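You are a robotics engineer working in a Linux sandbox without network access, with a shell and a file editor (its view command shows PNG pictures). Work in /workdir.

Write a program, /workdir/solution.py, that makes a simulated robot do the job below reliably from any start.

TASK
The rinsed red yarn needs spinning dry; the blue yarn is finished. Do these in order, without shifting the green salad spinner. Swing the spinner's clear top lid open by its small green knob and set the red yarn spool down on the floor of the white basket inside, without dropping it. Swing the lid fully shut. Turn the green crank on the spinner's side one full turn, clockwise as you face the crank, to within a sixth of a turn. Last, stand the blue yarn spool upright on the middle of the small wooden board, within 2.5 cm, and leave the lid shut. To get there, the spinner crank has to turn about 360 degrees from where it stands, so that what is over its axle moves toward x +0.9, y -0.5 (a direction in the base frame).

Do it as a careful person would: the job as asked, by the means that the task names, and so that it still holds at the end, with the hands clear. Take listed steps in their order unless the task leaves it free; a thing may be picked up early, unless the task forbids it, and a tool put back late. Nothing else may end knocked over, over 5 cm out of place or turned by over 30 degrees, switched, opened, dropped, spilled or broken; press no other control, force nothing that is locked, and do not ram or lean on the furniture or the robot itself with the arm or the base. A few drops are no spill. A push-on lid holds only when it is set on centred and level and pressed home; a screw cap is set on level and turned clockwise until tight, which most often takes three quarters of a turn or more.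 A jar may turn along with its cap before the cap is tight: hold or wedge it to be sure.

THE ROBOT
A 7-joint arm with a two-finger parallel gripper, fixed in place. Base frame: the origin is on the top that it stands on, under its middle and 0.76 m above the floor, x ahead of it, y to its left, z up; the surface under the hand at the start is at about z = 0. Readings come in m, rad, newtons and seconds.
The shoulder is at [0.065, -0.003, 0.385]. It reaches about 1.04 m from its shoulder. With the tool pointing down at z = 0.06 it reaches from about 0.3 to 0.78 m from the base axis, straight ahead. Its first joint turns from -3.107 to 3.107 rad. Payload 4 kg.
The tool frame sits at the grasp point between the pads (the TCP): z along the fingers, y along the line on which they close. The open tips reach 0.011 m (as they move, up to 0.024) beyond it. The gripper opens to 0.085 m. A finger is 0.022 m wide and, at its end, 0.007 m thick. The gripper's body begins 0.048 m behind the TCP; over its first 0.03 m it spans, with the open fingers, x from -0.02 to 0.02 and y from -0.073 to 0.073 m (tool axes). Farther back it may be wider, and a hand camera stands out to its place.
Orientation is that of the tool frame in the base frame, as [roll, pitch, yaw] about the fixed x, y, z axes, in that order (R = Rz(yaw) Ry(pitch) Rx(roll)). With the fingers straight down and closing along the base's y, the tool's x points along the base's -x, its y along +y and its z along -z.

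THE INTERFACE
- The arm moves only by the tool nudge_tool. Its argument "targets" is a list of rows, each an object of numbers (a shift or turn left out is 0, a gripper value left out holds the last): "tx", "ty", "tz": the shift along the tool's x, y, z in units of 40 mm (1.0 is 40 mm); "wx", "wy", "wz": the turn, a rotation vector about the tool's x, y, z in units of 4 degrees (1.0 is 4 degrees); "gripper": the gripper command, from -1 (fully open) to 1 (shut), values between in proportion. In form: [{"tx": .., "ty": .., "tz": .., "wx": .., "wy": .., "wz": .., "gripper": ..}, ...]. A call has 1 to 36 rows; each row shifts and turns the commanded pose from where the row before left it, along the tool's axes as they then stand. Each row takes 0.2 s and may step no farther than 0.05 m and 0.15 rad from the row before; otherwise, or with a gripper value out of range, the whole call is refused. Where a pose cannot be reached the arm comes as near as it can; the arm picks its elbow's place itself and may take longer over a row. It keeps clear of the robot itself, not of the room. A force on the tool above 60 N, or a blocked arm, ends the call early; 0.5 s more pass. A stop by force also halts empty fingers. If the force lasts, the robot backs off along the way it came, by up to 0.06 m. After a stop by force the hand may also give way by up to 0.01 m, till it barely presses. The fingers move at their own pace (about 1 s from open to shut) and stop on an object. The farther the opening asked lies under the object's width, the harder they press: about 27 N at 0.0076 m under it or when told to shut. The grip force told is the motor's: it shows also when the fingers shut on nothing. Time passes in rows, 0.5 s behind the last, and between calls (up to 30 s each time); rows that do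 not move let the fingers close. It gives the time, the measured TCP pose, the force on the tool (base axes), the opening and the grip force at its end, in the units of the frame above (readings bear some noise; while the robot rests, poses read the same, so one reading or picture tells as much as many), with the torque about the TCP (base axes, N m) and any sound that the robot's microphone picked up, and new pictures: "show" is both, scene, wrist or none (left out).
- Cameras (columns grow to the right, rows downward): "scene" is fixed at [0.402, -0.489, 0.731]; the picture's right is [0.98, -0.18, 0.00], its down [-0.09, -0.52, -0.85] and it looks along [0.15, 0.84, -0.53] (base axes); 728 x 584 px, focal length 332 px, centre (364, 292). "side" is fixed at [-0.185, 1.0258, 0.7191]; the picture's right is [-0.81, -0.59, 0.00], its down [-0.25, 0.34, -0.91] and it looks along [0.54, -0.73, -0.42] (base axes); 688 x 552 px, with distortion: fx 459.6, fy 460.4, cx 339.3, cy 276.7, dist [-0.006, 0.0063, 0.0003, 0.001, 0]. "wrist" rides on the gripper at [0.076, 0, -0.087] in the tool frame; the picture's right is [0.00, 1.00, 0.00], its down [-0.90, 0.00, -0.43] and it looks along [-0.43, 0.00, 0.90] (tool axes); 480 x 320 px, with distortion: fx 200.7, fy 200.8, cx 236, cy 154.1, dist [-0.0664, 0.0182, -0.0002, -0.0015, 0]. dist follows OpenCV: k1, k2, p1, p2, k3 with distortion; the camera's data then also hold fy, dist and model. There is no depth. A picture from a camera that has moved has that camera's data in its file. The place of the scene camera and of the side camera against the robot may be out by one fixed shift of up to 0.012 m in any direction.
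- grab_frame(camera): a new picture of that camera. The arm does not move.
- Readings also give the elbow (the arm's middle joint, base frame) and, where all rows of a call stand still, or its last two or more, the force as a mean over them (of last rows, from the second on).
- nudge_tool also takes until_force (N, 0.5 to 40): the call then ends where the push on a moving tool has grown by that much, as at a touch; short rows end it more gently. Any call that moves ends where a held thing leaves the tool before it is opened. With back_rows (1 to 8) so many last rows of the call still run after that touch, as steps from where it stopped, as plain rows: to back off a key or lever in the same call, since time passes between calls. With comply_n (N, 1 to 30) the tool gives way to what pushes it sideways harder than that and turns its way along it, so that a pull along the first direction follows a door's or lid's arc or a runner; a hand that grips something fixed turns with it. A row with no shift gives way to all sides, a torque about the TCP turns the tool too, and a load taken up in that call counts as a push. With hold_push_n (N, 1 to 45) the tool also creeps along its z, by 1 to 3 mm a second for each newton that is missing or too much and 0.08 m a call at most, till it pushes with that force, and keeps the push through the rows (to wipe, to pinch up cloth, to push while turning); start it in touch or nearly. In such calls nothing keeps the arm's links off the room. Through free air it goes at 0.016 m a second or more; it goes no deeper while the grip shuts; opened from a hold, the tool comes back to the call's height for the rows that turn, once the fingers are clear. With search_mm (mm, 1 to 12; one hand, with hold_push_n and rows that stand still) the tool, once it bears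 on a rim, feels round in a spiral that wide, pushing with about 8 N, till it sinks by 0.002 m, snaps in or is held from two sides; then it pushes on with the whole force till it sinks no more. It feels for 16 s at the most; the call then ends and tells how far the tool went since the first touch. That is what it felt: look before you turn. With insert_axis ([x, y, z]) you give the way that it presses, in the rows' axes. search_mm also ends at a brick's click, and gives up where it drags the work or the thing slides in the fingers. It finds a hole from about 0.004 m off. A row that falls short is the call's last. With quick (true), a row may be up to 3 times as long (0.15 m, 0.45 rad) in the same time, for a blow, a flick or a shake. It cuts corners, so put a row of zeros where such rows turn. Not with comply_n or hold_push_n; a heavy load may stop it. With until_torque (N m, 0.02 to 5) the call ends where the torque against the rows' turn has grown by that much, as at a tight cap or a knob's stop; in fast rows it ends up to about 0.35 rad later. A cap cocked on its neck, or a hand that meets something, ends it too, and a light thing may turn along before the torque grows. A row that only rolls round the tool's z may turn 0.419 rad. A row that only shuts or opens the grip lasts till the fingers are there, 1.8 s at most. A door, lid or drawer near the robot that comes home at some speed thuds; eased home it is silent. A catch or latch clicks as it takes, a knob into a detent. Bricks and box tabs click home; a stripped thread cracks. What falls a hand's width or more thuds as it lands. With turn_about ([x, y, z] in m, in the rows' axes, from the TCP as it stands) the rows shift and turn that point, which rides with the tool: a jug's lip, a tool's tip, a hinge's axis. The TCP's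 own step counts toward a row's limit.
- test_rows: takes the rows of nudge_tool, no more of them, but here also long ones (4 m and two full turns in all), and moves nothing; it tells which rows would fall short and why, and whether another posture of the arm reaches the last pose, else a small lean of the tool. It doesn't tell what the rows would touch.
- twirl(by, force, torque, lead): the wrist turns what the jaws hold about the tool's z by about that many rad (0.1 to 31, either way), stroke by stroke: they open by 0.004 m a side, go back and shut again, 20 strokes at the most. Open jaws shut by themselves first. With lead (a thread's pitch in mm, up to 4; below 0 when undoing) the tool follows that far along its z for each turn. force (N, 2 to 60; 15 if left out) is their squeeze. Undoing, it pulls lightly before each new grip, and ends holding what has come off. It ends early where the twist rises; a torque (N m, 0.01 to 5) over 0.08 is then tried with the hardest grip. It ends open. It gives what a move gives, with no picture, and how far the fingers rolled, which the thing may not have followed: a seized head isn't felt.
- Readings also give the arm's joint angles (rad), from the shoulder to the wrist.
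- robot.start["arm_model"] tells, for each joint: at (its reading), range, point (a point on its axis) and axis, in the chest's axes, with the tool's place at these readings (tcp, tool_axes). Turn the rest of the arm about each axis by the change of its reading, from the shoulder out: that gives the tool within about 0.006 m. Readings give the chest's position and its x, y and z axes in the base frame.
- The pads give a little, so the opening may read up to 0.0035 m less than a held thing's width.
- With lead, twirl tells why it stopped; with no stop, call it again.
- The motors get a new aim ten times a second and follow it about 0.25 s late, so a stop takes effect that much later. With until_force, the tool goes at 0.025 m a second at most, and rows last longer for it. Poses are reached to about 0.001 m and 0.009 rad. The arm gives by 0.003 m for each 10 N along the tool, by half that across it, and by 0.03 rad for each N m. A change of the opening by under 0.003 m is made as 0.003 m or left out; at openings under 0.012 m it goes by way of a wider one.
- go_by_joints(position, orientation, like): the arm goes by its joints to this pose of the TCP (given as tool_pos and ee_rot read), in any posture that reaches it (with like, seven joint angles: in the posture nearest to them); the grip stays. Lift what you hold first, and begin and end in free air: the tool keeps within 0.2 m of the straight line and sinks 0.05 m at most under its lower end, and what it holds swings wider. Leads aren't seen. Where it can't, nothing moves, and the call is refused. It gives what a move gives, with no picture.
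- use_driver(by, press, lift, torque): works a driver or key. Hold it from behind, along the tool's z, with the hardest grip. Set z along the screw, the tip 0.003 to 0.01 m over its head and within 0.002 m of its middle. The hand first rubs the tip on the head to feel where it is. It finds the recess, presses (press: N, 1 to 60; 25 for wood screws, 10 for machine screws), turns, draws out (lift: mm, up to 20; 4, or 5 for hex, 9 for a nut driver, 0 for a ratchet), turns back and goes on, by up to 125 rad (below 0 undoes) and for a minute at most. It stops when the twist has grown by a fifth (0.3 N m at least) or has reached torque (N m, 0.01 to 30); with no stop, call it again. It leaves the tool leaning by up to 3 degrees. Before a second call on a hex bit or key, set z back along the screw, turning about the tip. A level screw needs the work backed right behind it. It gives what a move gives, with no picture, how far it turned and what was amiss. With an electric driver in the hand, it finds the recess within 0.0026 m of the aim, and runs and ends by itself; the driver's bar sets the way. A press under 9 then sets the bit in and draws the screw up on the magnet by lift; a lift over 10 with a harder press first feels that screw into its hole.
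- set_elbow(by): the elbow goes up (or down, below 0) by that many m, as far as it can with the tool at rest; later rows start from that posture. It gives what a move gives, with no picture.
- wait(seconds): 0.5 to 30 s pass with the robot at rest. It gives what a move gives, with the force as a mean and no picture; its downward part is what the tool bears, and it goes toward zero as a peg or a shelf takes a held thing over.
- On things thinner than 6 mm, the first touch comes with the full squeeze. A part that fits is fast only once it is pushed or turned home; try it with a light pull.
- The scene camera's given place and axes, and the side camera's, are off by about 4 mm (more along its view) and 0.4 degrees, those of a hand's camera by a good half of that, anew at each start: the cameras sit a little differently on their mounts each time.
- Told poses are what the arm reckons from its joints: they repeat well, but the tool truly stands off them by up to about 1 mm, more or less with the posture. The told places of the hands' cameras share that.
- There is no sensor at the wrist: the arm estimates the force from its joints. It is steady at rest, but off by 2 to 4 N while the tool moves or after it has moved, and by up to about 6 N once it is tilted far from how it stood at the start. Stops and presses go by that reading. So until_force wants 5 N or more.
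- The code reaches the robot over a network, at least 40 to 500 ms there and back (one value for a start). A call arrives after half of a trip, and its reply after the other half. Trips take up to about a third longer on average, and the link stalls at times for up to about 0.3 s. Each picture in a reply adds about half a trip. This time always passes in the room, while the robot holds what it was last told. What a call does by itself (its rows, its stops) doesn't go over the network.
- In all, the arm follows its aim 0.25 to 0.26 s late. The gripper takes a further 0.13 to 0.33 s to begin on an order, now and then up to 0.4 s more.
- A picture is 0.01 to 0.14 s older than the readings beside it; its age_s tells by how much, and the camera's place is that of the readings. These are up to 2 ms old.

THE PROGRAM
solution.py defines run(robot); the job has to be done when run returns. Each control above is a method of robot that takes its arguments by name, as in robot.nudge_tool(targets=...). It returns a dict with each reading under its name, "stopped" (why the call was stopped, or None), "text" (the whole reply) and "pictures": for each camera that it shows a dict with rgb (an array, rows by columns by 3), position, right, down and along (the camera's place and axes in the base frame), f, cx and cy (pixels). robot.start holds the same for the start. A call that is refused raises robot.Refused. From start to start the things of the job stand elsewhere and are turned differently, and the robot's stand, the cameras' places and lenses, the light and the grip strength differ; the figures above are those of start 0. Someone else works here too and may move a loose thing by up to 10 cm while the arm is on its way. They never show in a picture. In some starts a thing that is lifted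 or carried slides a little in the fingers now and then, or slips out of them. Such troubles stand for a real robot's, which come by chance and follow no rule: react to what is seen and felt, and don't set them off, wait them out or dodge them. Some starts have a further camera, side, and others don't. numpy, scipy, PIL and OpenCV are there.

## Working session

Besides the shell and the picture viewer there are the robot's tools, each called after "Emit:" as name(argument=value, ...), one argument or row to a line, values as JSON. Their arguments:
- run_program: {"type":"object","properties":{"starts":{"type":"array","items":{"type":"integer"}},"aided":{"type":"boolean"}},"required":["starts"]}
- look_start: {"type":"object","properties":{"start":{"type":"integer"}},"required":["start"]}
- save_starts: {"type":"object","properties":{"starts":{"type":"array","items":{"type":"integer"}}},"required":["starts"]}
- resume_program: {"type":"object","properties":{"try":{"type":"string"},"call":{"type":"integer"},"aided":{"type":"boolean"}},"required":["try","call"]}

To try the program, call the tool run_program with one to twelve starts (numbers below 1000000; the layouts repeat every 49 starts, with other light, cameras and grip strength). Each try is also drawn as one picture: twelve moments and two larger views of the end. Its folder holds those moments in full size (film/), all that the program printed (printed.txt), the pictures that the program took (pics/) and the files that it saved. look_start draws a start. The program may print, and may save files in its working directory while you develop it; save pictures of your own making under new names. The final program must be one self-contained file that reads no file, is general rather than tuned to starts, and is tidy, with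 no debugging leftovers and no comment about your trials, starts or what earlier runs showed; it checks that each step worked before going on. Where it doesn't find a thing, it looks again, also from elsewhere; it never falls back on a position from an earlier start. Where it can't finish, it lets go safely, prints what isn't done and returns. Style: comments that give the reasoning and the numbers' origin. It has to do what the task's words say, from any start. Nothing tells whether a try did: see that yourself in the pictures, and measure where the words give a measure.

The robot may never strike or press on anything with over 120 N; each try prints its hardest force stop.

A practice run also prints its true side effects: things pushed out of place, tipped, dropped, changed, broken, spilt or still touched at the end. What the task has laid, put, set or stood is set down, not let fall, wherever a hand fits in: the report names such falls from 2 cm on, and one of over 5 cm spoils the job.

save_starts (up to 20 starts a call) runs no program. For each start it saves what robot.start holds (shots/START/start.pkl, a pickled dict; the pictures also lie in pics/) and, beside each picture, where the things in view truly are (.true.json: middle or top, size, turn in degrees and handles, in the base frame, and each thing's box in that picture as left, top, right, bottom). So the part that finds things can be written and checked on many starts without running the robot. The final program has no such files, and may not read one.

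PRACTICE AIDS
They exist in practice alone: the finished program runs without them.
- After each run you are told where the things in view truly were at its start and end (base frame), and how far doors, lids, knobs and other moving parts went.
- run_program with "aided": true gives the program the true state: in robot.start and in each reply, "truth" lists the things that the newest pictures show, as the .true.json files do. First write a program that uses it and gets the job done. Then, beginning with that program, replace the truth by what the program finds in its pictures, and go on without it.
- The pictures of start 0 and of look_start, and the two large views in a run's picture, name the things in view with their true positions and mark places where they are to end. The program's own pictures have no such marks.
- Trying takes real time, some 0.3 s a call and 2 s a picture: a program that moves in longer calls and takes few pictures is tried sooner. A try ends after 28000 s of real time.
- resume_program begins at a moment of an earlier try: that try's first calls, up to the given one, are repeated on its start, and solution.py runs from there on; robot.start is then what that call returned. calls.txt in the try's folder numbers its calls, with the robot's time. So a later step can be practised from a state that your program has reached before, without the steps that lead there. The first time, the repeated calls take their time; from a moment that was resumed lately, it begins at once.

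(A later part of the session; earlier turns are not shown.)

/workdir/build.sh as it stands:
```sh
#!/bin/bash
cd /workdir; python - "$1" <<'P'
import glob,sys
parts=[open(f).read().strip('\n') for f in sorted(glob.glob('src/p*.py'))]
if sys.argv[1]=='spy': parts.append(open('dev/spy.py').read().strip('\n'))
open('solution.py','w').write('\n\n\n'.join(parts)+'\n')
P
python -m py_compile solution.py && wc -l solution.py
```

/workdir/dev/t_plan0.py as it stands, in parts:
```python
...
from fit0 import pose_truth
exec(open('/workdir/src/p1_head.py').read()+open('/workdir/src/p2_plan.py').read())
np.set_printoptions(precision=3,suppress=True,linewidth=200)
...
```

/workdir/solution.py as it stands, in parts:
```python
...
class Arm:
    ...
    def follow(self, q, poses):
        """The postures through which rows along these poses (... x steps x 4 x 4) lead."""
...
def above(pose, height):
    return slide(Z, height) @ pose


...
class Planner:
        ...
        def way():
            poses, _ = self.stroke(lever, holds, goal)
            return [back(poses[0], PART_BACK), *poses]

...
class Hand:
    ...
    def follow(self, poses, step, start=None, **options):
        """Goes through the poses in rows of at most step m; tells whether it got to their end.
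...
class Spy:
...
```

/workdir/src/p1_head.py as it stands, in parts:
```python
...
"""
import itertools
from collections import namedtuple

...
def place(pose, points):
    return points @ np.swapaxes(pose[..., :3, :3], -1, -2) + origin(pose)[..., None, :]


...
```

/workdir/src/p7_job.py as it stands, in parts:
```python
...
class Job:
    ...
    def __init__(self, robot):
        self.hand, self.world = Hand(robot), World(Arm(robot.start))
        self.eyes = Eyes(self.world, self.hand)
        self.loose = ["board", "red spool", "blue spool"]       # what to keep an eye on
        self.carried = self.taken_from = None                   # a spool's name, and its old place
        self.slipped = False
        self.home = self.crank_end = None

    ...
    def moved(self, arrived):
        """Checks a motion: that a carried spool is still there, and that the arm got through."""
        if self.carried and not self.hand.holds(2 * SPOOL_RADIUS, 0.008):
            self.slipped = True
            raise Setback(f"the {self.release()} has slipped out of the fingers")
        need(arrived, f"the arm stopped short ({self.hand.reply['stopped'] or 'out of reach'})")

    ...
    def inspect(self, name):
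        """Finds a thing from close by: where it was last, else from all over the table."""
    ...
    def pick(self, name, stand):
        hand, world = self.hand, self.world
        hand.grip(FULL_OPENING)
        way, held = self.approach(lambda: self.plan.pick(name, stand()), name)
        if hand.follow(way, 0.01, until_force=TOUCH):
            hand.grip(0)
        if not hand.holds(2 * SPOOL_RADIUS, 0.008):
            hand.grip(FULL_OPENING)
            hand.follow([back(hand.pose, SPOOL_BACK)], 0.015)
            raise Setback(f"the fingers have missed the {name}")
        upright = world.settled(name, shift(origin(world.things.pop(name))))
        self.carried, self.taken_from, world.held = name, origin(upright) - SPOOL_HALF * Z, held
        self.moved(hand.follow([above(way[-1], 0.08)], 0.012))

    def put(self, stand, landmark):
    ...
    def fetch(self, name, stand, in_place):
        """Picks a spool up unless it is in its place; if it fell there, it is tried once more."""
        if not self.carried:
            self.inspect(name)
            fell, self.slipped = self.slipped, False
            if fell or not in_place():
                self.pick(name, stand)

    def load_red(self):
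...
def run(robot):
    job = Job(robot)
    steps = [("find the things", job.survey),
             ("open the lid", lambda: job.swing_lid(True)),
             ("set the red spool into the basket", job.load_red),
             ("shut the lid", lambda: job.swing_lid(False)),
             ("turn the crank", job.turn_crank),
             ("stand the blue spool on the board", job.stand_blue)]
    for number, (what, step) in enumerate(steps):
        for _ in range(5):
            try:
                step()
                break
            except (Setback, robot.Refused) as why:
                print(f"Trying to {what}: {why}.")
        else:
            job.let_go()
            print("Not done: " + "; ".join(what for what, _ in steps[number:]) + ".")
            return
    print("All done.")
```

```bash
cd /workdir && sed -n 66,100p runs/021_start316158/log.txt | cut -c1-220; echo; sed -n 66,100p runs/021_start34/log.txt | cut -c1-200; echo; sed -n 192,235p runs/021_start34/log.txt | cut -c1-200
```

```text
64 load_red/put/approach/approach/travel go_by 0 t 133.1 [0.6001, -0.2949, 0.4431] F [0.4, -1.0, 2.3] op 0.0591 22.5 q [-0.305, 0.621, 0.044, 0.941, 0.333, 1.422, 1.456] elb 0.002  
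65 load_red/put/approach/approach/travel go_by 0 t 135.1 [0.6123, -0.0482, 0.3422] F [1.2, -0.7, 0.5] op 0.0591 22.8 q [-0.201, 0.663, -0.103, 1.127, -0.045, 1.388, 1.834] elb 0.002  
   fit red spool OK 3 [ 0.6123 -0.0513  0.3119] yaw -82.2 tilt 1 d 3.7  to 38/56 fo 8/45 ya 70/72 
   fit spinner OK 3 [ 0.6109 -0.0498 -0.0005] yaw -23.7 tilt 0 d 1.6 lid 90.8 crank 0.2 bo 76/76 hi 68/98 ge 17/39 kn 0/0 ha 34/36 
   fit board OK 3 [ 0.5925 -0.5134 -0.0005] yaw 175.9 tilt 0 d 5.8  bo 164/178 
   fit blue spool OK 3 [ 0.3717 -0.3754  0.0445] yaw -25.6 tilt 0 d 5.5  to 60/63 fo 22/24 ya 46/61 
69 load_red/put nudge 14 t 142.4 [0.611, -0.0465, 0.2187] F [1.7, -0.1, 0.3] op 0.0591 23.0 q [-0.22, 0.775, -0.119, 1.339, -0.045, 1.063, 1.854] elb 0.003  
70 load_red/put nudge 19 t 146.5 [0.6116, -0.0461, 0.1929] F [-1.0, -1.7, 2.5] op 0.0591 22.6 q [-0.216, 0.806, -0.12, 1.37, -0.035, 0.997, 1.859] elb 0.000 stopped in row 17: the force on the tool changed by as much as 
71 load_red/put/release nudge 1 t 147.9 [0.6116, -0.0461, 0.1928] F [-1.1, -1.4, 1.8] op 0.0848 0.0 q [-0.216, 0.806, -0.12, 1.37, -0.035, 0.995, 1.859] elb 0.000  
72 load_red/put nudge 7 t 149.8 [0.6122, -0.0582, 0.2925] F [0.3, -0.9, 2.0] op 0.0848 0.1 q [-0.243, 0.698, -0.134, 1.23, -0.031, 1.243, 1.855] elb 0.002  
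   fit spinner OK 3 [ 0.611  -0.0495 -0.0005] yaw -23.7 tilt 0 d 0.3 lid 89.9 crank 0.5 bo 74/76 hi 39/66 ge 17/39 kn 13/15 ha 33/36 
   fit board OK 3 [ 0.5912 -0.5151 -0.0005] yaw 175.9 tilt 0 d 3.8  bo 170/176 
   fit red spool NO 3 [ 0.613  -0.0466  0.1635] yaw -82.2 tilt 0 d 2.5  to 49/98 fo 0/12 ya 4/18 
   fit red spool NO 3 [0.7364 0.0665 0.0295] yaw 137.8 tilt 90 d 0.0  to 0/0 fo 0/0 ya 0/0 
   fit red spool NO 3 [0.736  0.0659 0.0295] yaw -42.3 tilt 90 d 0.0  to 0/0 fo 0/0 ya 0/0 
   fit blue spool OK 3 [ 0.3718 -0.3662  0.0445] yaw -25.6 tilt 0 d 8.4  to 60/63 fo 19/21 ya 42/53 
76 load_red/check/inspect/close_by/viewpoints/travel go_by 0 t 162.4 [0.5799, -0.1357, 0.3727] F [1.2, -1.7, 1.3] op 0.0848 0.1 q [-0.475, 0.59, 0.021, 1.232, -0.424, 1.395, -0.585] elb 0.004  
   fit spinner OK 3 [ 0.6115 -0.0483 -0.0005] yaw -23.8 tilt 0 d 1.3 lid 89.8 crank 0.2 bo 76/76 hi 51/91 ge 39/69 kn 17/20 ha 47/51 
   fit board OK 3 [ 0.5937 -0.5126 -0.0005] yaw 176.0 tilt 0 d 7.0  bo 158/158 
   fit red spool OK 3 [ 0.6129 -0.0465  0.1635] yaw -82.2 tilt 0 d 2.6  to 60/76 fo 0/12 ya 24/34 
   fit blue spool OK 3 [ 0.3719 -0.3665  0.0445] yaw -25.6 tilt 0 d 8.3  to 60/60 fo 17/20 ya 42/54 
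80 swing_lid/swing nudge 1 t 165.4 [0.5799, -0.1356, 0.3726] F [1.1, -1.8, 1.4] op 0.0501 0.1 q [-0.475, 0.59, 0.021, 1.232, -0.424, 1.395, -0.585] elb 0.000  
81 swing_lid/swing/approach/approach/travel go_by 0 t 168.3 [0.5744, -0.2586, 0.4081] F [1.2, -2.1, 1.3] op 0.0501 0.0 q [-0.38, 0.604, 0.136, 1.014, -0.04, 1.454, -0.431] elb 0.002  
82 swing_lid/swing/approach/approach/travel go_by 0 t 170.3 [0.6864, -0.2138, 0.4747] F [0.8, -0.2, 1.7] op 0.0501 0.0 q [0.019, 0.63, 0.258, 0.934, 0.365, 1.274, -0.379] elb 0.002  
83 swing_lid/swing/approach/approach/travel go_by 0 t 172.2 [0.7911, -0.0613, 0.6102] F [-0.6, -0.3, 1.1] op 0.0501 0.0 q [0.426, 0.665, 0.401, 0.834, 0.747, 1.114, -0.307] elb 0.001  
84 swing_lid/swing/approach/approach/travel go_by 0 t 174.3 [0.7978, 0.2024, 0.7769] F [0.1, -1.5, 2.6] op 0.0501 0.1 q [0.824, 0.7, 0.525, 0.737, 1.15, 0.949, -0.251] elb 0.002  
85 swing_lid/swing/approach/approach/travel go_by 0 t 176.4 [0.7594, 0.1709, 0.604] F [-1.1, -1.2, 2.5] op 0.0501 0.1 q [0.838, 0.911, 0.489, 0.737, 1.098, 1.377, -0.216] elb 0.003  
86 swing_lid/swing/approach/approach/travel go_by 0 t 178.5 [0.6615, 0.1489, 0.4719] F [-0.5, -0.6, 1.9] op 0.0501 0.0 q [0.845, 1.134, 0.459, 0.712, 1.028, 1.82, -0.161] elb 0.005  
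   fit spinner OK 3 [ 0.6118 -0.0498 -0.0005] yaw -23.8 tilt 0 d 1.5 lid 91.7 crank 0.9 bo 72/77 hi 61/87 ge 26/64 kn 50/59 ha 58/65 
   fit board OK 3 [ 0.5934 -0.5126 -0.0005] yaw 175.9 tilt 0 d 6.8  bo 158/158 
   fit blue spool OK 3 [ 0.3706 -0.3684  0.0445] yaw -25.6 tilt 0 d 6.0  to 62/62 fo 16/20 ya 42/53 
90 swing_lid/swing nudge 6 t 182.4 [0.6749, 0.1148, 0.4686] F [-1.7, 0.3, 4.5] op 0.0501 0.0 q [0.803, 1.108, 0.438, 0.799, 1.066, 1.758, -0.195] elb 0.005  
91 swing_lid/swing nudge 1 t 184.3 [0.6751, 0.1151, 0.4691] F [-0.4, 0.7, 6.2] op 0.026 22.8 q [0.803, 1.11, 0.44, 0.799, 1.066, 1.759, -0.197] elb 0.000  
92 swing_lid/swing nudge 33 t 191.5 [0.5714, -0.1287, 0.2799] F [2.5, -0.6, 3.0] op 0.0255 22.4 q [-0.218, 0.422, 0.021, 1.84, 0.035, 0.508, -0.106] elb 0.001  
93 swing_lid/swing nudge 1 t 192.9 [0.5707, -0.1292, 0.2791] F [0.8, -0.9, 1.3] op 0.0504 0.2 q [-0.213, 0.424, 0.026, 1.84, 0.037, 0.51, -0.115] elb 0.000  

   fit board OK 3 [ 0.7156  0.2769 -0.0003] yaw 88.5 tilt 0 d 2.7  bo 171/181 
   fit blue spool OK 3 [ 0.7355 -0.1697  0.0447] yaw -179.3 tilt 0 d 2.4  to 51/55 fo 18/19 ya 51/60 
65 load_red/put nudge 14 t 142.9 [0.4594, 0.0316, 0.2183] F [-0.2, 0.2, 0.2] op 0.0583 35.2 q [0.012, 0.546, -0.03, 1.801, -0.051, 0.93, -0.365] elb 0.001  
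INJECT drop red
66 load_red/put nudge 1 t 144.4 [0.4595, 0.0317, 0.2188] F [-0.7, 0.1, 1.0] op 0.0853 0.0 q [0.012, 0.545, -0.03, 1.801, -0.051, 0.932, -0.365] elb 0.000  
67 load_red/put nudge 6 t 146.2 [0.4678, 0.0291, 0.2784] F [-0.7, -0.7, 0.2] op 0.0853 0.0 q [0.009, 0.468, -0.026, 1.696, -0.049, 1.114, -0.368] elb 0.000  
68 load_red/put nudge 1 t 148.3 [0.4678, 0.0293, 0.2779] F [-0.7, -0.7, 0.3] op 0.0 24.9 q [0.009, 0.469, -0.026, 1.696, -0.049, 1.112, -0.368] elb 0.000  
69 load_red/put/moved/release nudge 1 t 150.5 [0.4678, 0.0292, 0.2775] F [-0.7, -0.7, 0.3] op 0.0849 0.1 q [0.009, 0.469, -0.026, 1.696, -0.049, 1.112, -0.368] elb 0.000  
70 load_red/fetch/inspect/close_by/viewpoints/travel go_by 0 t 155.2 [0.4756, -0.2948, 0.4418] F [-1.0, -0.6, 0.9] op 0.0849 0.0 q [-0.435, 0.321, 0.475, 1.436, -0.436, 1.25, -1.669] elb 0.003  
71 load_red/fetch/inspect/close_by/viewpoints/travel go_by 0 t 157.3 [0.436, -0.0604, 0.4299] F [-0.9, -2.2, 0.2] op 0.0849 0.1 q [-0.529, 0.197, 0.028, 1.682, -0.499, 1.4, -2.037] elb 0.001  
   fit spinner OK 3 [ 0.4557  0.0314 -0.0003] yaw 16.4 tilt 0 d 0.2 lid 91.8 crank 0.2 bo 71/74 hi 73/103 ge 24/33 kn 22/25 ha 50/50 
   fit board OK 3 [ 0.7103  0.278  -0.0003] yaw 88.3 tilt 0 d 5.4  bo 160/163 
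   fit red spool NO 3 [0.4382 0.0292 0.1637] yaw 159.4 tilt 0 d 26.5  to 10/50 fo 0/10 ya 2/24 
   fit red spool OK 3 [0.435  0.0572 0.1487] yaw 168.4 tilt 90 d 6.3  to 25/26 fo 19/19 ya 49/60 
   fit blue spool OK 3 [ 0.7492 -0.1691  0.0447] yaw -179.3 tilt 0 d 15.5  to 82/84 fo 19/22 ya 70/83 
75 load_red/fetch/inspect/close_by/viewpoints/travel go_by 0 t 184.3 [0.4642, -0.0023, 0.3369] F [-1.2, -2.5, 0.7] op 0.0849 0.1 q [-0.339, 0.466, -0.168, 1.564, -0.229, 1.358, -0.806] elb 0.001  
   fit spinner OK 3 [ 0.4554  0.0316 -0.0003] yaw 16.3 tilt 0 d 0.3 lid 91.9 crank 0.1 bo 70/74 hi 75/110 ge 29/74 kn 18/19 ha 57/58 
   fit board OK 3 [ 0.7124  0.2784 -0.0003] yaw 88.2 tilt 0 d 3.5  bo 203/213 
   fit red spool OK 3 [0.434  0.0553 0.1487] yaw 170.5 tilt 90 d 2.2  to 17/17 fo 43/43 ya 56/56 
   fit blue spool OK 3 [ 0.7385 -0.1702  0.0447] yaw -179.3 tilt 0 d 10.7  to 52/55 fo 18/19 ya 52/60 
79 swing_lid/swing nudge 1 t 187.5 [0.4642, -0.0025, 0.337] F [-1.2, -2.5, 0.8] op 0.0499 0.1 q [-0.339, 0.466, -0.168, 1.564, -0.229, 1.358, -0.806] elb 0.000  
80 swing_lid/swing/approach/approach/travel go_by 0 t 190.9 [0.4333, -0.1213, 0.3547] F [-0.9, 0.9, 1.2] op 0.0499 0.0 q [-0.182, 0.353, -0.073, 1.641, 0.274, 1.316, -0.827] elb 0.002  
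81 swing_lid/swing/approach/approach/travel go_by 0 t 193.2 [0.4442, -0.2237, 0.4471] F [-1.1, 1.9, 0.7] op 0.0499 0.2 q [-0.014, 0.236, 0.035, 1.721, 0.773, 1.272, -0.852] elb 0.002  
82 swing_lid/swing/approach/approach/travel go_by 0 t 195.5 [0.4778, -0.2702, 0.5844] F [0.2, 2.5, -0.5] op 0.0499 0.0 q [0.127, 0.119, 0.117, 1.794, 1.267, 1.232, -0.867] elb 0.003  
83 swing_lid/swing/approach/approach/travel go_by 0 t 197.8 [0.5436, 0.0552, 0.5608] F [0.5, 2.1, 1.3] op 0.0499 0.0 q [0.503, 0.171, -0.227, 1.689, 1.141, 1.349, -0.396] elb 0.001  
84 swing_lid/swing/approach/approach/travel go_by 0 t 200.1 [0.3861, 0.3361, 0.5392] F [0.4, 0.7, 0.3] op 0.0499 0.1 q [0.874, 0.209, -0.565, 1.597, 1.009, 1.454, 0.073] elb 0.004  
85 swing_lid/swing/approach/approach/travel go_by 0 t 201.8 [0.3709, 0.2212, 0.4912] F [-0.2, 2.3, 0.5] op 0.0499 0.1 q [1.072, 0.339, -0.351, 1.768, 1.018, 1.768, -0.134] elb 0.001  
   fit spinner OK 3 [ 0.4561  0.0307 -0.0003] yaw 16.4 tilt 0 d 1.1 lid 91.5 crank -0.4 bo 72/77 hi 110/121 ge 38/51 kn 43/56 ha 56/60 
   fit board OK 3 [ 0.7089  0.2773 -0.0003] yaw 88.3 tilt 0 d 3.7  bo 159/160 
   fit blue spool OK 3 [ 0.7438 -0.1697  0.0447] yaw -179.3 tilt 0 d 5.5  to 61/63 fo 18/19 ya 53/60 
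89 swing_lid/swing nudge 6 t 205.8 [0.3996, 0.1962, 0.4741] F [0.3, 2.1, 0.1] op 0.0499 0.1 q [0.995, 0.319, -0.328, 1.85, 1.054, 1.656, -0.127] elb 0.001  
90 swing_lid/swing nudge 1 t 208.0 [0.4001, 0.1968, 0.4748] F [0.7, 2.6, 3.7] op 0.026 35.5 q [0.997, 0.319, -0.326, 1.85, 1.056, 1.658, -0.131] elb 0.000  
91 swing_lid/swing nudge 33 t 215.4 [0.4761, -0.0625, 0.2771] F [0.4, 0.8, 1.0] op 0.026 35.3 q [-0.038, 0.66, 0.942, 2.025, -1.206, 1.473, 2.628] elb 0.006  
92 swing_lid/swing nudge 1 t 217.1 [0.4759, -0.063, 0.2772] F [-0.2, -1.8, 1.0] op 0.0499 0.0 q [-0.038, 0.658, 0.944, 2.025, -1.204, 1.473, 2.628] elb 0.000  
93 swing_lid/swing nudge 3 t 218.3 [0.4614, -0.087, 0.3066] F [0.5, -2.1, 1.3] op 0.0499 0.1 q [-0.087, 0.602, 0.97, 1.979, -1.117, 1.527, 2.592] elb 0.003  

   fit spinner OK 3 [ 0.4565  0.031  -0.0003] yaw 16.5 tilt 0 d 0.2 lid 0.1 crank 359.9 bo 70/74 hi 52/54 ge 25/33 kn 26/31 ha 50/50 
   fit board OK 3 [ 0.7136  0.2811 -0.0003] yaw 88.2 tilt 0 d 1.8  bo 201/209 
187 stand_blue/put nudge 7 t 383.7 [0.7146, 0.2812, 0.1049] F [-0.2, -0.8, -0.4] op 0.0583 35.1 q [0.274, 1.227, -0.073, 0.75, -0.202, 1.096, -1.848] elb 0.002  
INJECT drop blue
188 stand_blue/put nudge 1 t 385.1 [0.7146, 0.2812, 0.1049] F [-0.2, -0.7, 0.3] op 0.0853 0.0 q [0.274, 1.227, -0.073, 0.75, -0.202, 1.096, -1.848] elb 0.000  
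189 stand_blue/put nudge 7 t 387.2 [0.7138, 0.2661, 0.1628] F [-1.4, -0.2, 1.5] op 0.0853 0.1 q [0.255, 1.138, -0.068, 0.757, -0.204, 1.18, -1.85] elb 0.001  
190 stand_blue/put nudge 1 t 389.2 [0.7146, 0.2663, 0.1635] F [-1.4, 0.0, 1.0] op 0.0 18.7 q [0.255, 1.143, -0.068, 0.745, -0.204, 1.19, -1.852] elb 0.000  
191 stand_blue/put/moved/release nudge 1 t 391.2 [0.7146, 0.2663, 0.1635] F [-1.4, 0.0, 0.9] op 0.0853 0.0 q [0.255, 1.143, -0.068, 0.745, -0.204, 1.19, -1.852] elb 0.000  
192 stand_blue/fetch/inspect/close_by/viewpoints/travel go_by 0 t 393.3 [0.7033, 0.177, 0.3307] F [0.3, -1.5, 1.4] op 0.0853 0.0 q [0.101, 0.86, 0.112, 0.876, -0.56, 1.37, -1.546] elb 0.002  
   fit spinner OK 3 [ 0.4566  0.031  -0.0003] yaw 16.5 tilt 0 d 0.1 lid 0.1 crank 359.7 bo 71/77 hi 53/54 ge 28/33 kn 26/31 ha 50/50 
   fit board OK 3 [ 0.7135  0.2798 -0.0003] yaw 88.2 tilt 0 d 1.3  bo 187/218 
   fit blue spool NO 3 [0.7142 0.2783 0.0567] yaw 86.1 tilt 0 d 11.6  to 27/77 fo 0/0 ya 19/83 
   fit blue spool NO 3 [0.713  0.2727 0.0417] yaw 47.5 tilt 90 d 9.9  to 16/33 fo 3/22 ya 15/120 
   fit blue spool NO 3 [0.7211 0.2675 0.0417] yaw -77.7 tilt 90 d 11.5  to 13/41 fo 0/17 ya 20/96 
196 stand_blue/fetch/inspect/close_by/viewpoints/travel go_by 0 t 400.4 [0.7097, 0.2321, 0.3262] F [-1.7, 0.3, 0.9] op 0.0853 0.1 q [0.452, 0.867, 0.194, 0.796, -0.065, 1.302, -1.566] elb 0.002  
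197 stand_blue/fetch/inspect/close_by/viewpoints/travel go_by 0 t 402.8 [0.7262, 0.3367, 0.4182] F [0.5, 1.5, 0.8] op 0.0853 0.1 q [0.806, 0.883, 0.279, 0.7, 0.433, 1.246, -1.588] elb 0.005  
198 stand_blue/fetch/inspect/close_by/viewpoints/travel go_by 0 t 404.7 [0.5926, 0.392, 0.2741] F [-0.7, 2.6, -0.2] op 0.0853 0.1 q [1.049, 1.124, 0.152, 0.78, 0.749, 1.51, -1.25] elb 0.004  
   fit spinner OK 3 [ 0.4562  0.0314 -0.0003] yaw 16.4 tilt 0 d 0.5 lid -0.1 crank 359.5 bo 78/82 hi 49/56 ge 35/54 kn 42/53 ha 64/73 
   fit board OK 3 [ 0.7145  0.2809 -0.0003] yaw 88.3 tilt 0 d 1.5  bo 112/147 
   fit blue spool NO 3 [0.7055 0.2823 0.0567] yaw 86.1 tilt 0 d 17.8  to 17/56 fo 0/0 ya 2/58 
   fit blue spool NO 3 [0.712  0.2848 0.0417] yaw 49.4 tilt 90 d 12.8  to 13/31 fo 0/9 ya 11/90 
   fit blue spool OK 3 [0.7123 0.2966 0.0567] yaw -142.3 tilt 0 d 9.7  to 42/52 fo 0/0 ya 49/57 
202 stand_blue/fetch/pick/approach/approach/travel go_by 0 t 413.5 [0.641, 0.3289, 0.1942] F [-0.3, 1.5, -0.1] op 0.0853 0.1 q [0.709, 1.112, 0.021, 0.761, 0.405, 1.36, -0.436] elb 0.002  
203 stand_blue/fetch/pick/approach/approach/travel go_by 0 t 416.7 [0.7047, 0.2887, 0.1852] F [-0.9, -0.4, 0.9] op 0.0853 0.0 q [0.36, 1.1, -0.127, 0.75, 0.072, 1.199, 0.374] elb 0.005  
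   fit spinner OK 3 [ 0.4564  0.0311 -0.0003] yaw 16.4 tilt 0 d 0.3 lid 0.1 crank 359.2 bo 88/96 hi 53/54 ge 27/34 kn 26/31 ha 71/84 
   fit board OK 3 [ 0.7145  0.2808 -0.0003] yaw 88.2 tilt 0 d 0.2  bo 176/205 
   fit blue spool OK 3 [0.7126 0.2977 0.0567] yaw -142.3 tilt 0 d 1.1  to 64/75 fo 0/0 ya 57/69 
207 stand_blue/fetch/pick nudge 12 t 423.0 [0.7127, 0.2968, 0.0846] F [-1.2, 0.4, 0.8] op 0.0853 0.0 q [0.368, 1.244, -0.119, 0.754, 0.079, 1.038, 0.372] elb 0.002  
208 stand_blue/fetch/pick nudge 1 t 425.1 [0.7127, 0.2973, 0.0853] F [-1.1, 0.7, 1.3] op 0.0592 34.8 q [0.37, 1.243, -0.119, 0.756, 0.079, 1.038, 0.37] elb 0.000  
209 stand_blue/fetch/pick nudge 7 t 427.3 [0.7127, 0.2971, 0.165] F [-0.7, 0.1, 0.0] op 0.0592 34.9 q [0.372, 1.15, -0.122, 0.7, 0.077, 1.194, 0.374] elb 0.000  
210 stand_blue/put/approach/approach/travel go_by 0 t 429.0 [0.7143, 0.2812, 0.1663] F [-0.3, -0.3, 0.2] op 0.0592 34.8 q [0.358, 1.133, -0.091, 0.735, 0.042, 1.176, 0.417] elb 0.001  
   fit blue spool OK 3 [0.7147 0.2798 0.1348] yaw -132.9 tilt 0 d 3.3  to 74/75 fo 4/15 ya 88/90 
   fit spinner OK 3 [ 0.4564  0.0312 -0.0003] yaw 16.5 tilt 0 d 0.1 lid 0.1 crank 359.7 bo 84/90 hi 53/54 ge 26/33 kn 26/31 ha 62/70 
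   fit board OK 3 [ 0.7147  0.281  -0.0003] yaw 88.1 tilt 0 d 0.3  bo 178/205 
214 stand_blue/put nudge 7 t 433.5 [0.714, 0.282, 0.1113] F [-0.1, 0.5, 0.6] op 0.0592 35.6 q [0.353, 1.196, -0.094, 0.773, 0.04, 1.073, 0.422] elb 0.002  
215 stand_blue/put nudge 18 t 437.9 [0.7148, 0.2822, 0.0851] F [-0.4, -1.0, 1.7] op 0.0592 35.8 q [0.358, 1.23, -0.087, 0.782, 0.044, 1.026, 0.412] elb 0.000 stopped in row 18: the force on the tool c
216 stand_blue/put/release nudge 1 t 439.1 [0.7148, 0.2822, 0.0851] F [0.0, -0.9, 1.2] op 0.0849 0.0 q [0.358, 1.23, -0.087, 0.782, 0.044, 1.026, 0.412] elb 0.000  
217 stand_blue/put nudge 7 t 441.1 [0.706, 0.2743, 0.1846] F [-0.5, -0.1, 0.2] op 0.0849 0.0 q [0.347, 1.077, -0.094, 0.799, 0.042, 1.162, 0.412] elb 0.000  
218 stand_blue/inspect/close_by/viewpoints/travel go_by 0 t 443.5 [0.6448, 0.3458, 0.2357] F [-0.2, 2.2, 0.9] op 0.0849 0.1 q [0.757, 1.019, 0.005, 0.871, 0.527, 1.272, 0.7] elb 0.003  
   fit spinner OK 3 [ 0.4562  0.0313 -0.0003] yaw 16.3 tilt 0 d 0.3 lid -0.0 crank 359.4 bo 100/104 hi 54/56 ge 28/50 kn 17/17 ha 61/72 
   fit board OK 3 [ 0.7148  0.2825 -0.0003] yaw 88.2 tilt 0 d 1.5  bo 141/165 
   fit blue spool OK 3 [0.7176 0.2812 0.0567] yaw -133.3 tilt 0 d 2.3  to 47/75 fo 0/0 ya 67/73 
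cpu 95.678120493
```

```bash
cd /workdir && for d in runs/0{14,15,16,17,18,19,20,21}_*; do n=$(ls $d/pics 2>/dev/null | grep -c side); echo -n "$(basename $d):$n "; done; echo; for d in shots/*; do echo -n "$(basename $d):$(ls $d/pics | grep -c side.png) "; done; echo; cat dev/inject.py; cat dev/mkinject.py
```

```text
014_start0:12 014_start1:12 014_start10:12 014_start11:12 014_start12:12 014_start13:12 014_start2:12 014_start3:12 014_start4:12 014_start6:12 014_start7:12 014_start9:12 015_start32:2 016_start1:54 016_start10:60 016_start2:64 016_start23:68 016_start31:50 016_start32:80 016_start6:60 017_start11:52 017_start16:136 017_start27:50 017_start32:56 017_start6:86 017_start9:52 018_start122521:50 018_start160:84 018_start19619:50 018_start2712:50 018_start343022:52 018_start357:50 018_start54459:50 018_start61:50 018_start6388:52 018_start735024:102 018_start931016:50 018_start995:54 019_start25:60 019_start26:58 019_start28:56 019_start29:52 019_start30:56 019_start33:58 020_start160:58 020_start34:140 020_start35:50 020_start735024:50 021_start266341:50 021_start267352:50 021_start291725:50 021_start316158:56 021_start319417:50 021_start328848:50 021_start34:60 021_start464539:50 021_start479780:50 021_start503635:50 021_start615369:50 021_start865860:50 
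0:1 1:1 10:1 11:1 12:1 13:1 14:1 15:1 16:1 17:1 18:1 19:1 2:1 20:1 21:1 22:1 23:1 24:1 25:1 26:1 27:1 28:1 29:1 3:1 30:1 31:1 32:1 33:1 34:1 35:1 4:1 5:1 6:1 7:1 8:1 9:1 
import os,json
SCEN=json.loads('''@SCEN@''')
_init=Job.__init__
def __init__(self,robot):
    _init(self,robot); self.todo=[]
    key=min(SCEN,key=lambda k:norm(np.array(json.loads(k))-robot.start['tool_pos'])); self.todo=list(SCEN[key]) if norm(np.array(json.loads(key))-robot.start['tool_pos'])<1e-3 else []; log('SCENARIO',self.todo)
    go=self.hand.go; job=self
    def newgo(arm,postures,goal):
        name=job.carried and job.carried.split()[0]
        def drop():
            log('INJECT drop',name); job.hand.grip(0.075); job.hand.grip(0)
        if name and 'drop0 '+name in job.todo:
            job.todo.remove('drop0 '+name); drop(); return False
        if name and 'drop1 '+name in job.todo:
            job.todo.remove('drop1 '+name); q=postures[0]+0.25*(postures[1]-postures[0]); go(arm,np.array([postures[0],q]),arm.pose(q)); drop(); return False
        if name and 'drop2 '+name in job.todo:
            job.todo.remove('drop2 '+name); go(arm,postures,goal); drop(); return False
        return go(arm,postures,goal)
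    self.hand.go=newgo
    follow=self.hand.follow
    def newfollow(poses,step,*a,**k):
        name=job.carried and job.carried.split()[0]
        if name and step==0.002 and 'drop3 '+name in job.todo:
            job.todo.remove('drop3 '+name); log('INJECT drop',name); job.hand.grip(0.085); follow([back(job.hand.pose,0.06)],0.01); job.hand.grip(0); return False
        return follow(poses,step,*a,**k)
    self.hand.follow=newfollow
Job.__init__=__init__
_approach=Job.approach
def approach(self,make_plan,landmark):
    w=self.world; key='move '+landmark.split()[0]
    if key in self.todo:
        self.todo.remove(key)
        for _ in range(200):
            d=0.1*ring(1,0,360)[RANDOM.integers(360)]; p=origin(w.things[landmark])+d
            if all(norm((p-origin(t))[:2])>(0.26 if n=='spinner' else 0.13) for n,t in w.things.items() if n!=landmark) and norm(p[:2])<0.8: break
        log('INJECT move',landmark,d); w.things[landmark]=shift(d)@w.things[landmark]
    key='slide '+(self.carried or 'x').split()[0]
    if key in self.todo:
        self.todo.remove(key); log('INJECT slide'); w.held=shift([0.004,0,-0.008])@turn(Y,8*DEG)@w.held
    return _approach(self,make_plan,landmark)
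Job.approach=approach
import sys,json,pickle,subprocess
S=eval(sys.argv[1]); out={}
for s,todo in S.items():
    d=pickle.load(open(f'/workdir/shots/{s}/start.pkl','rb')); out[json.dumps(list(map(float,d['tool_pos'])))]=todo
subprocess.run(['/workdir/build.sh','spy'])
open('/workdir/solution.py','a').write('\n\n'+open('/workdir/dev/inject.py').read().replace('@SCEN@',json.dumps(out)))
```

```bash
cd /workdir && mkdir -p old/v6 && cp src/*.py old/v6/ && python - <<'P'
import re
f='src/p7_job.py'; s=open(f).read()
def rep(a,b):
    global s
    assert s.count(a)==1,(s.count(a),a); s=s.replace(a,b)
rep("""        self.slipped = False
        self.home""","""        self.fallen = set()                                     # spools that have slipped out
        self.home""")
rep("""            self.slipped = True
""","""            self.fallen.add(self.carried)
""")
rep("""        self.moved(hand.follow([above(way[-1], 0.08)], 0.012))
""","""        self.fallen.discard(name)
        self.moved(hand.follow([above(way[-1], 0.08)], 0.012))
""")
rep('''        """Picks a spool up unless it is in its place; if it fell there, it is tried once more."""
        if not self.carried:
            self.inspect(name)
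            fell, self.slipped = self.slipped, False
            if fell or not in_place():
                self.pick(name, stand)
''','''        """Picks a spool up, unless it has been set in its place."""
        if not self.carried:
            self.inspect(name)
            if not in_place():
                self.pick(name, stand)
            elif name in self.fallen:
                # It has fallen into place; where the hand can't get at it there, the job goes on.
                with contextlib.suppress(NoRoom):
                    self.pick(name, stand)
''')
rep('''    print("All done.")''','''    for name in job.fallen:
        print(f"Not done: the {name} fell into its place and could not be set down by hand.")
    if not job.fallen:
        print("All done.")''')
open(f,'w').write(s)
f='src/p1_head.py'; s=open(f).read()
rep("import itertools\n","import contextlib\nimport itertools\n")
open(f,'w').write(s)
P
./build.sh spy && cat >> solution.py <<'P'
_spy_init=Spy.__init__
def _init2(s,robot):
    _spy_init(s,robot); s.start={**robot.start,'pictures':{c:p for c,p in robot.start['pictures'].items() if c!='side'}}
Spy.__init__=_init2
P
python -m py_compile solution.py; awk 'length>100' src/*.py
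```

```text
1452 solution.py
```

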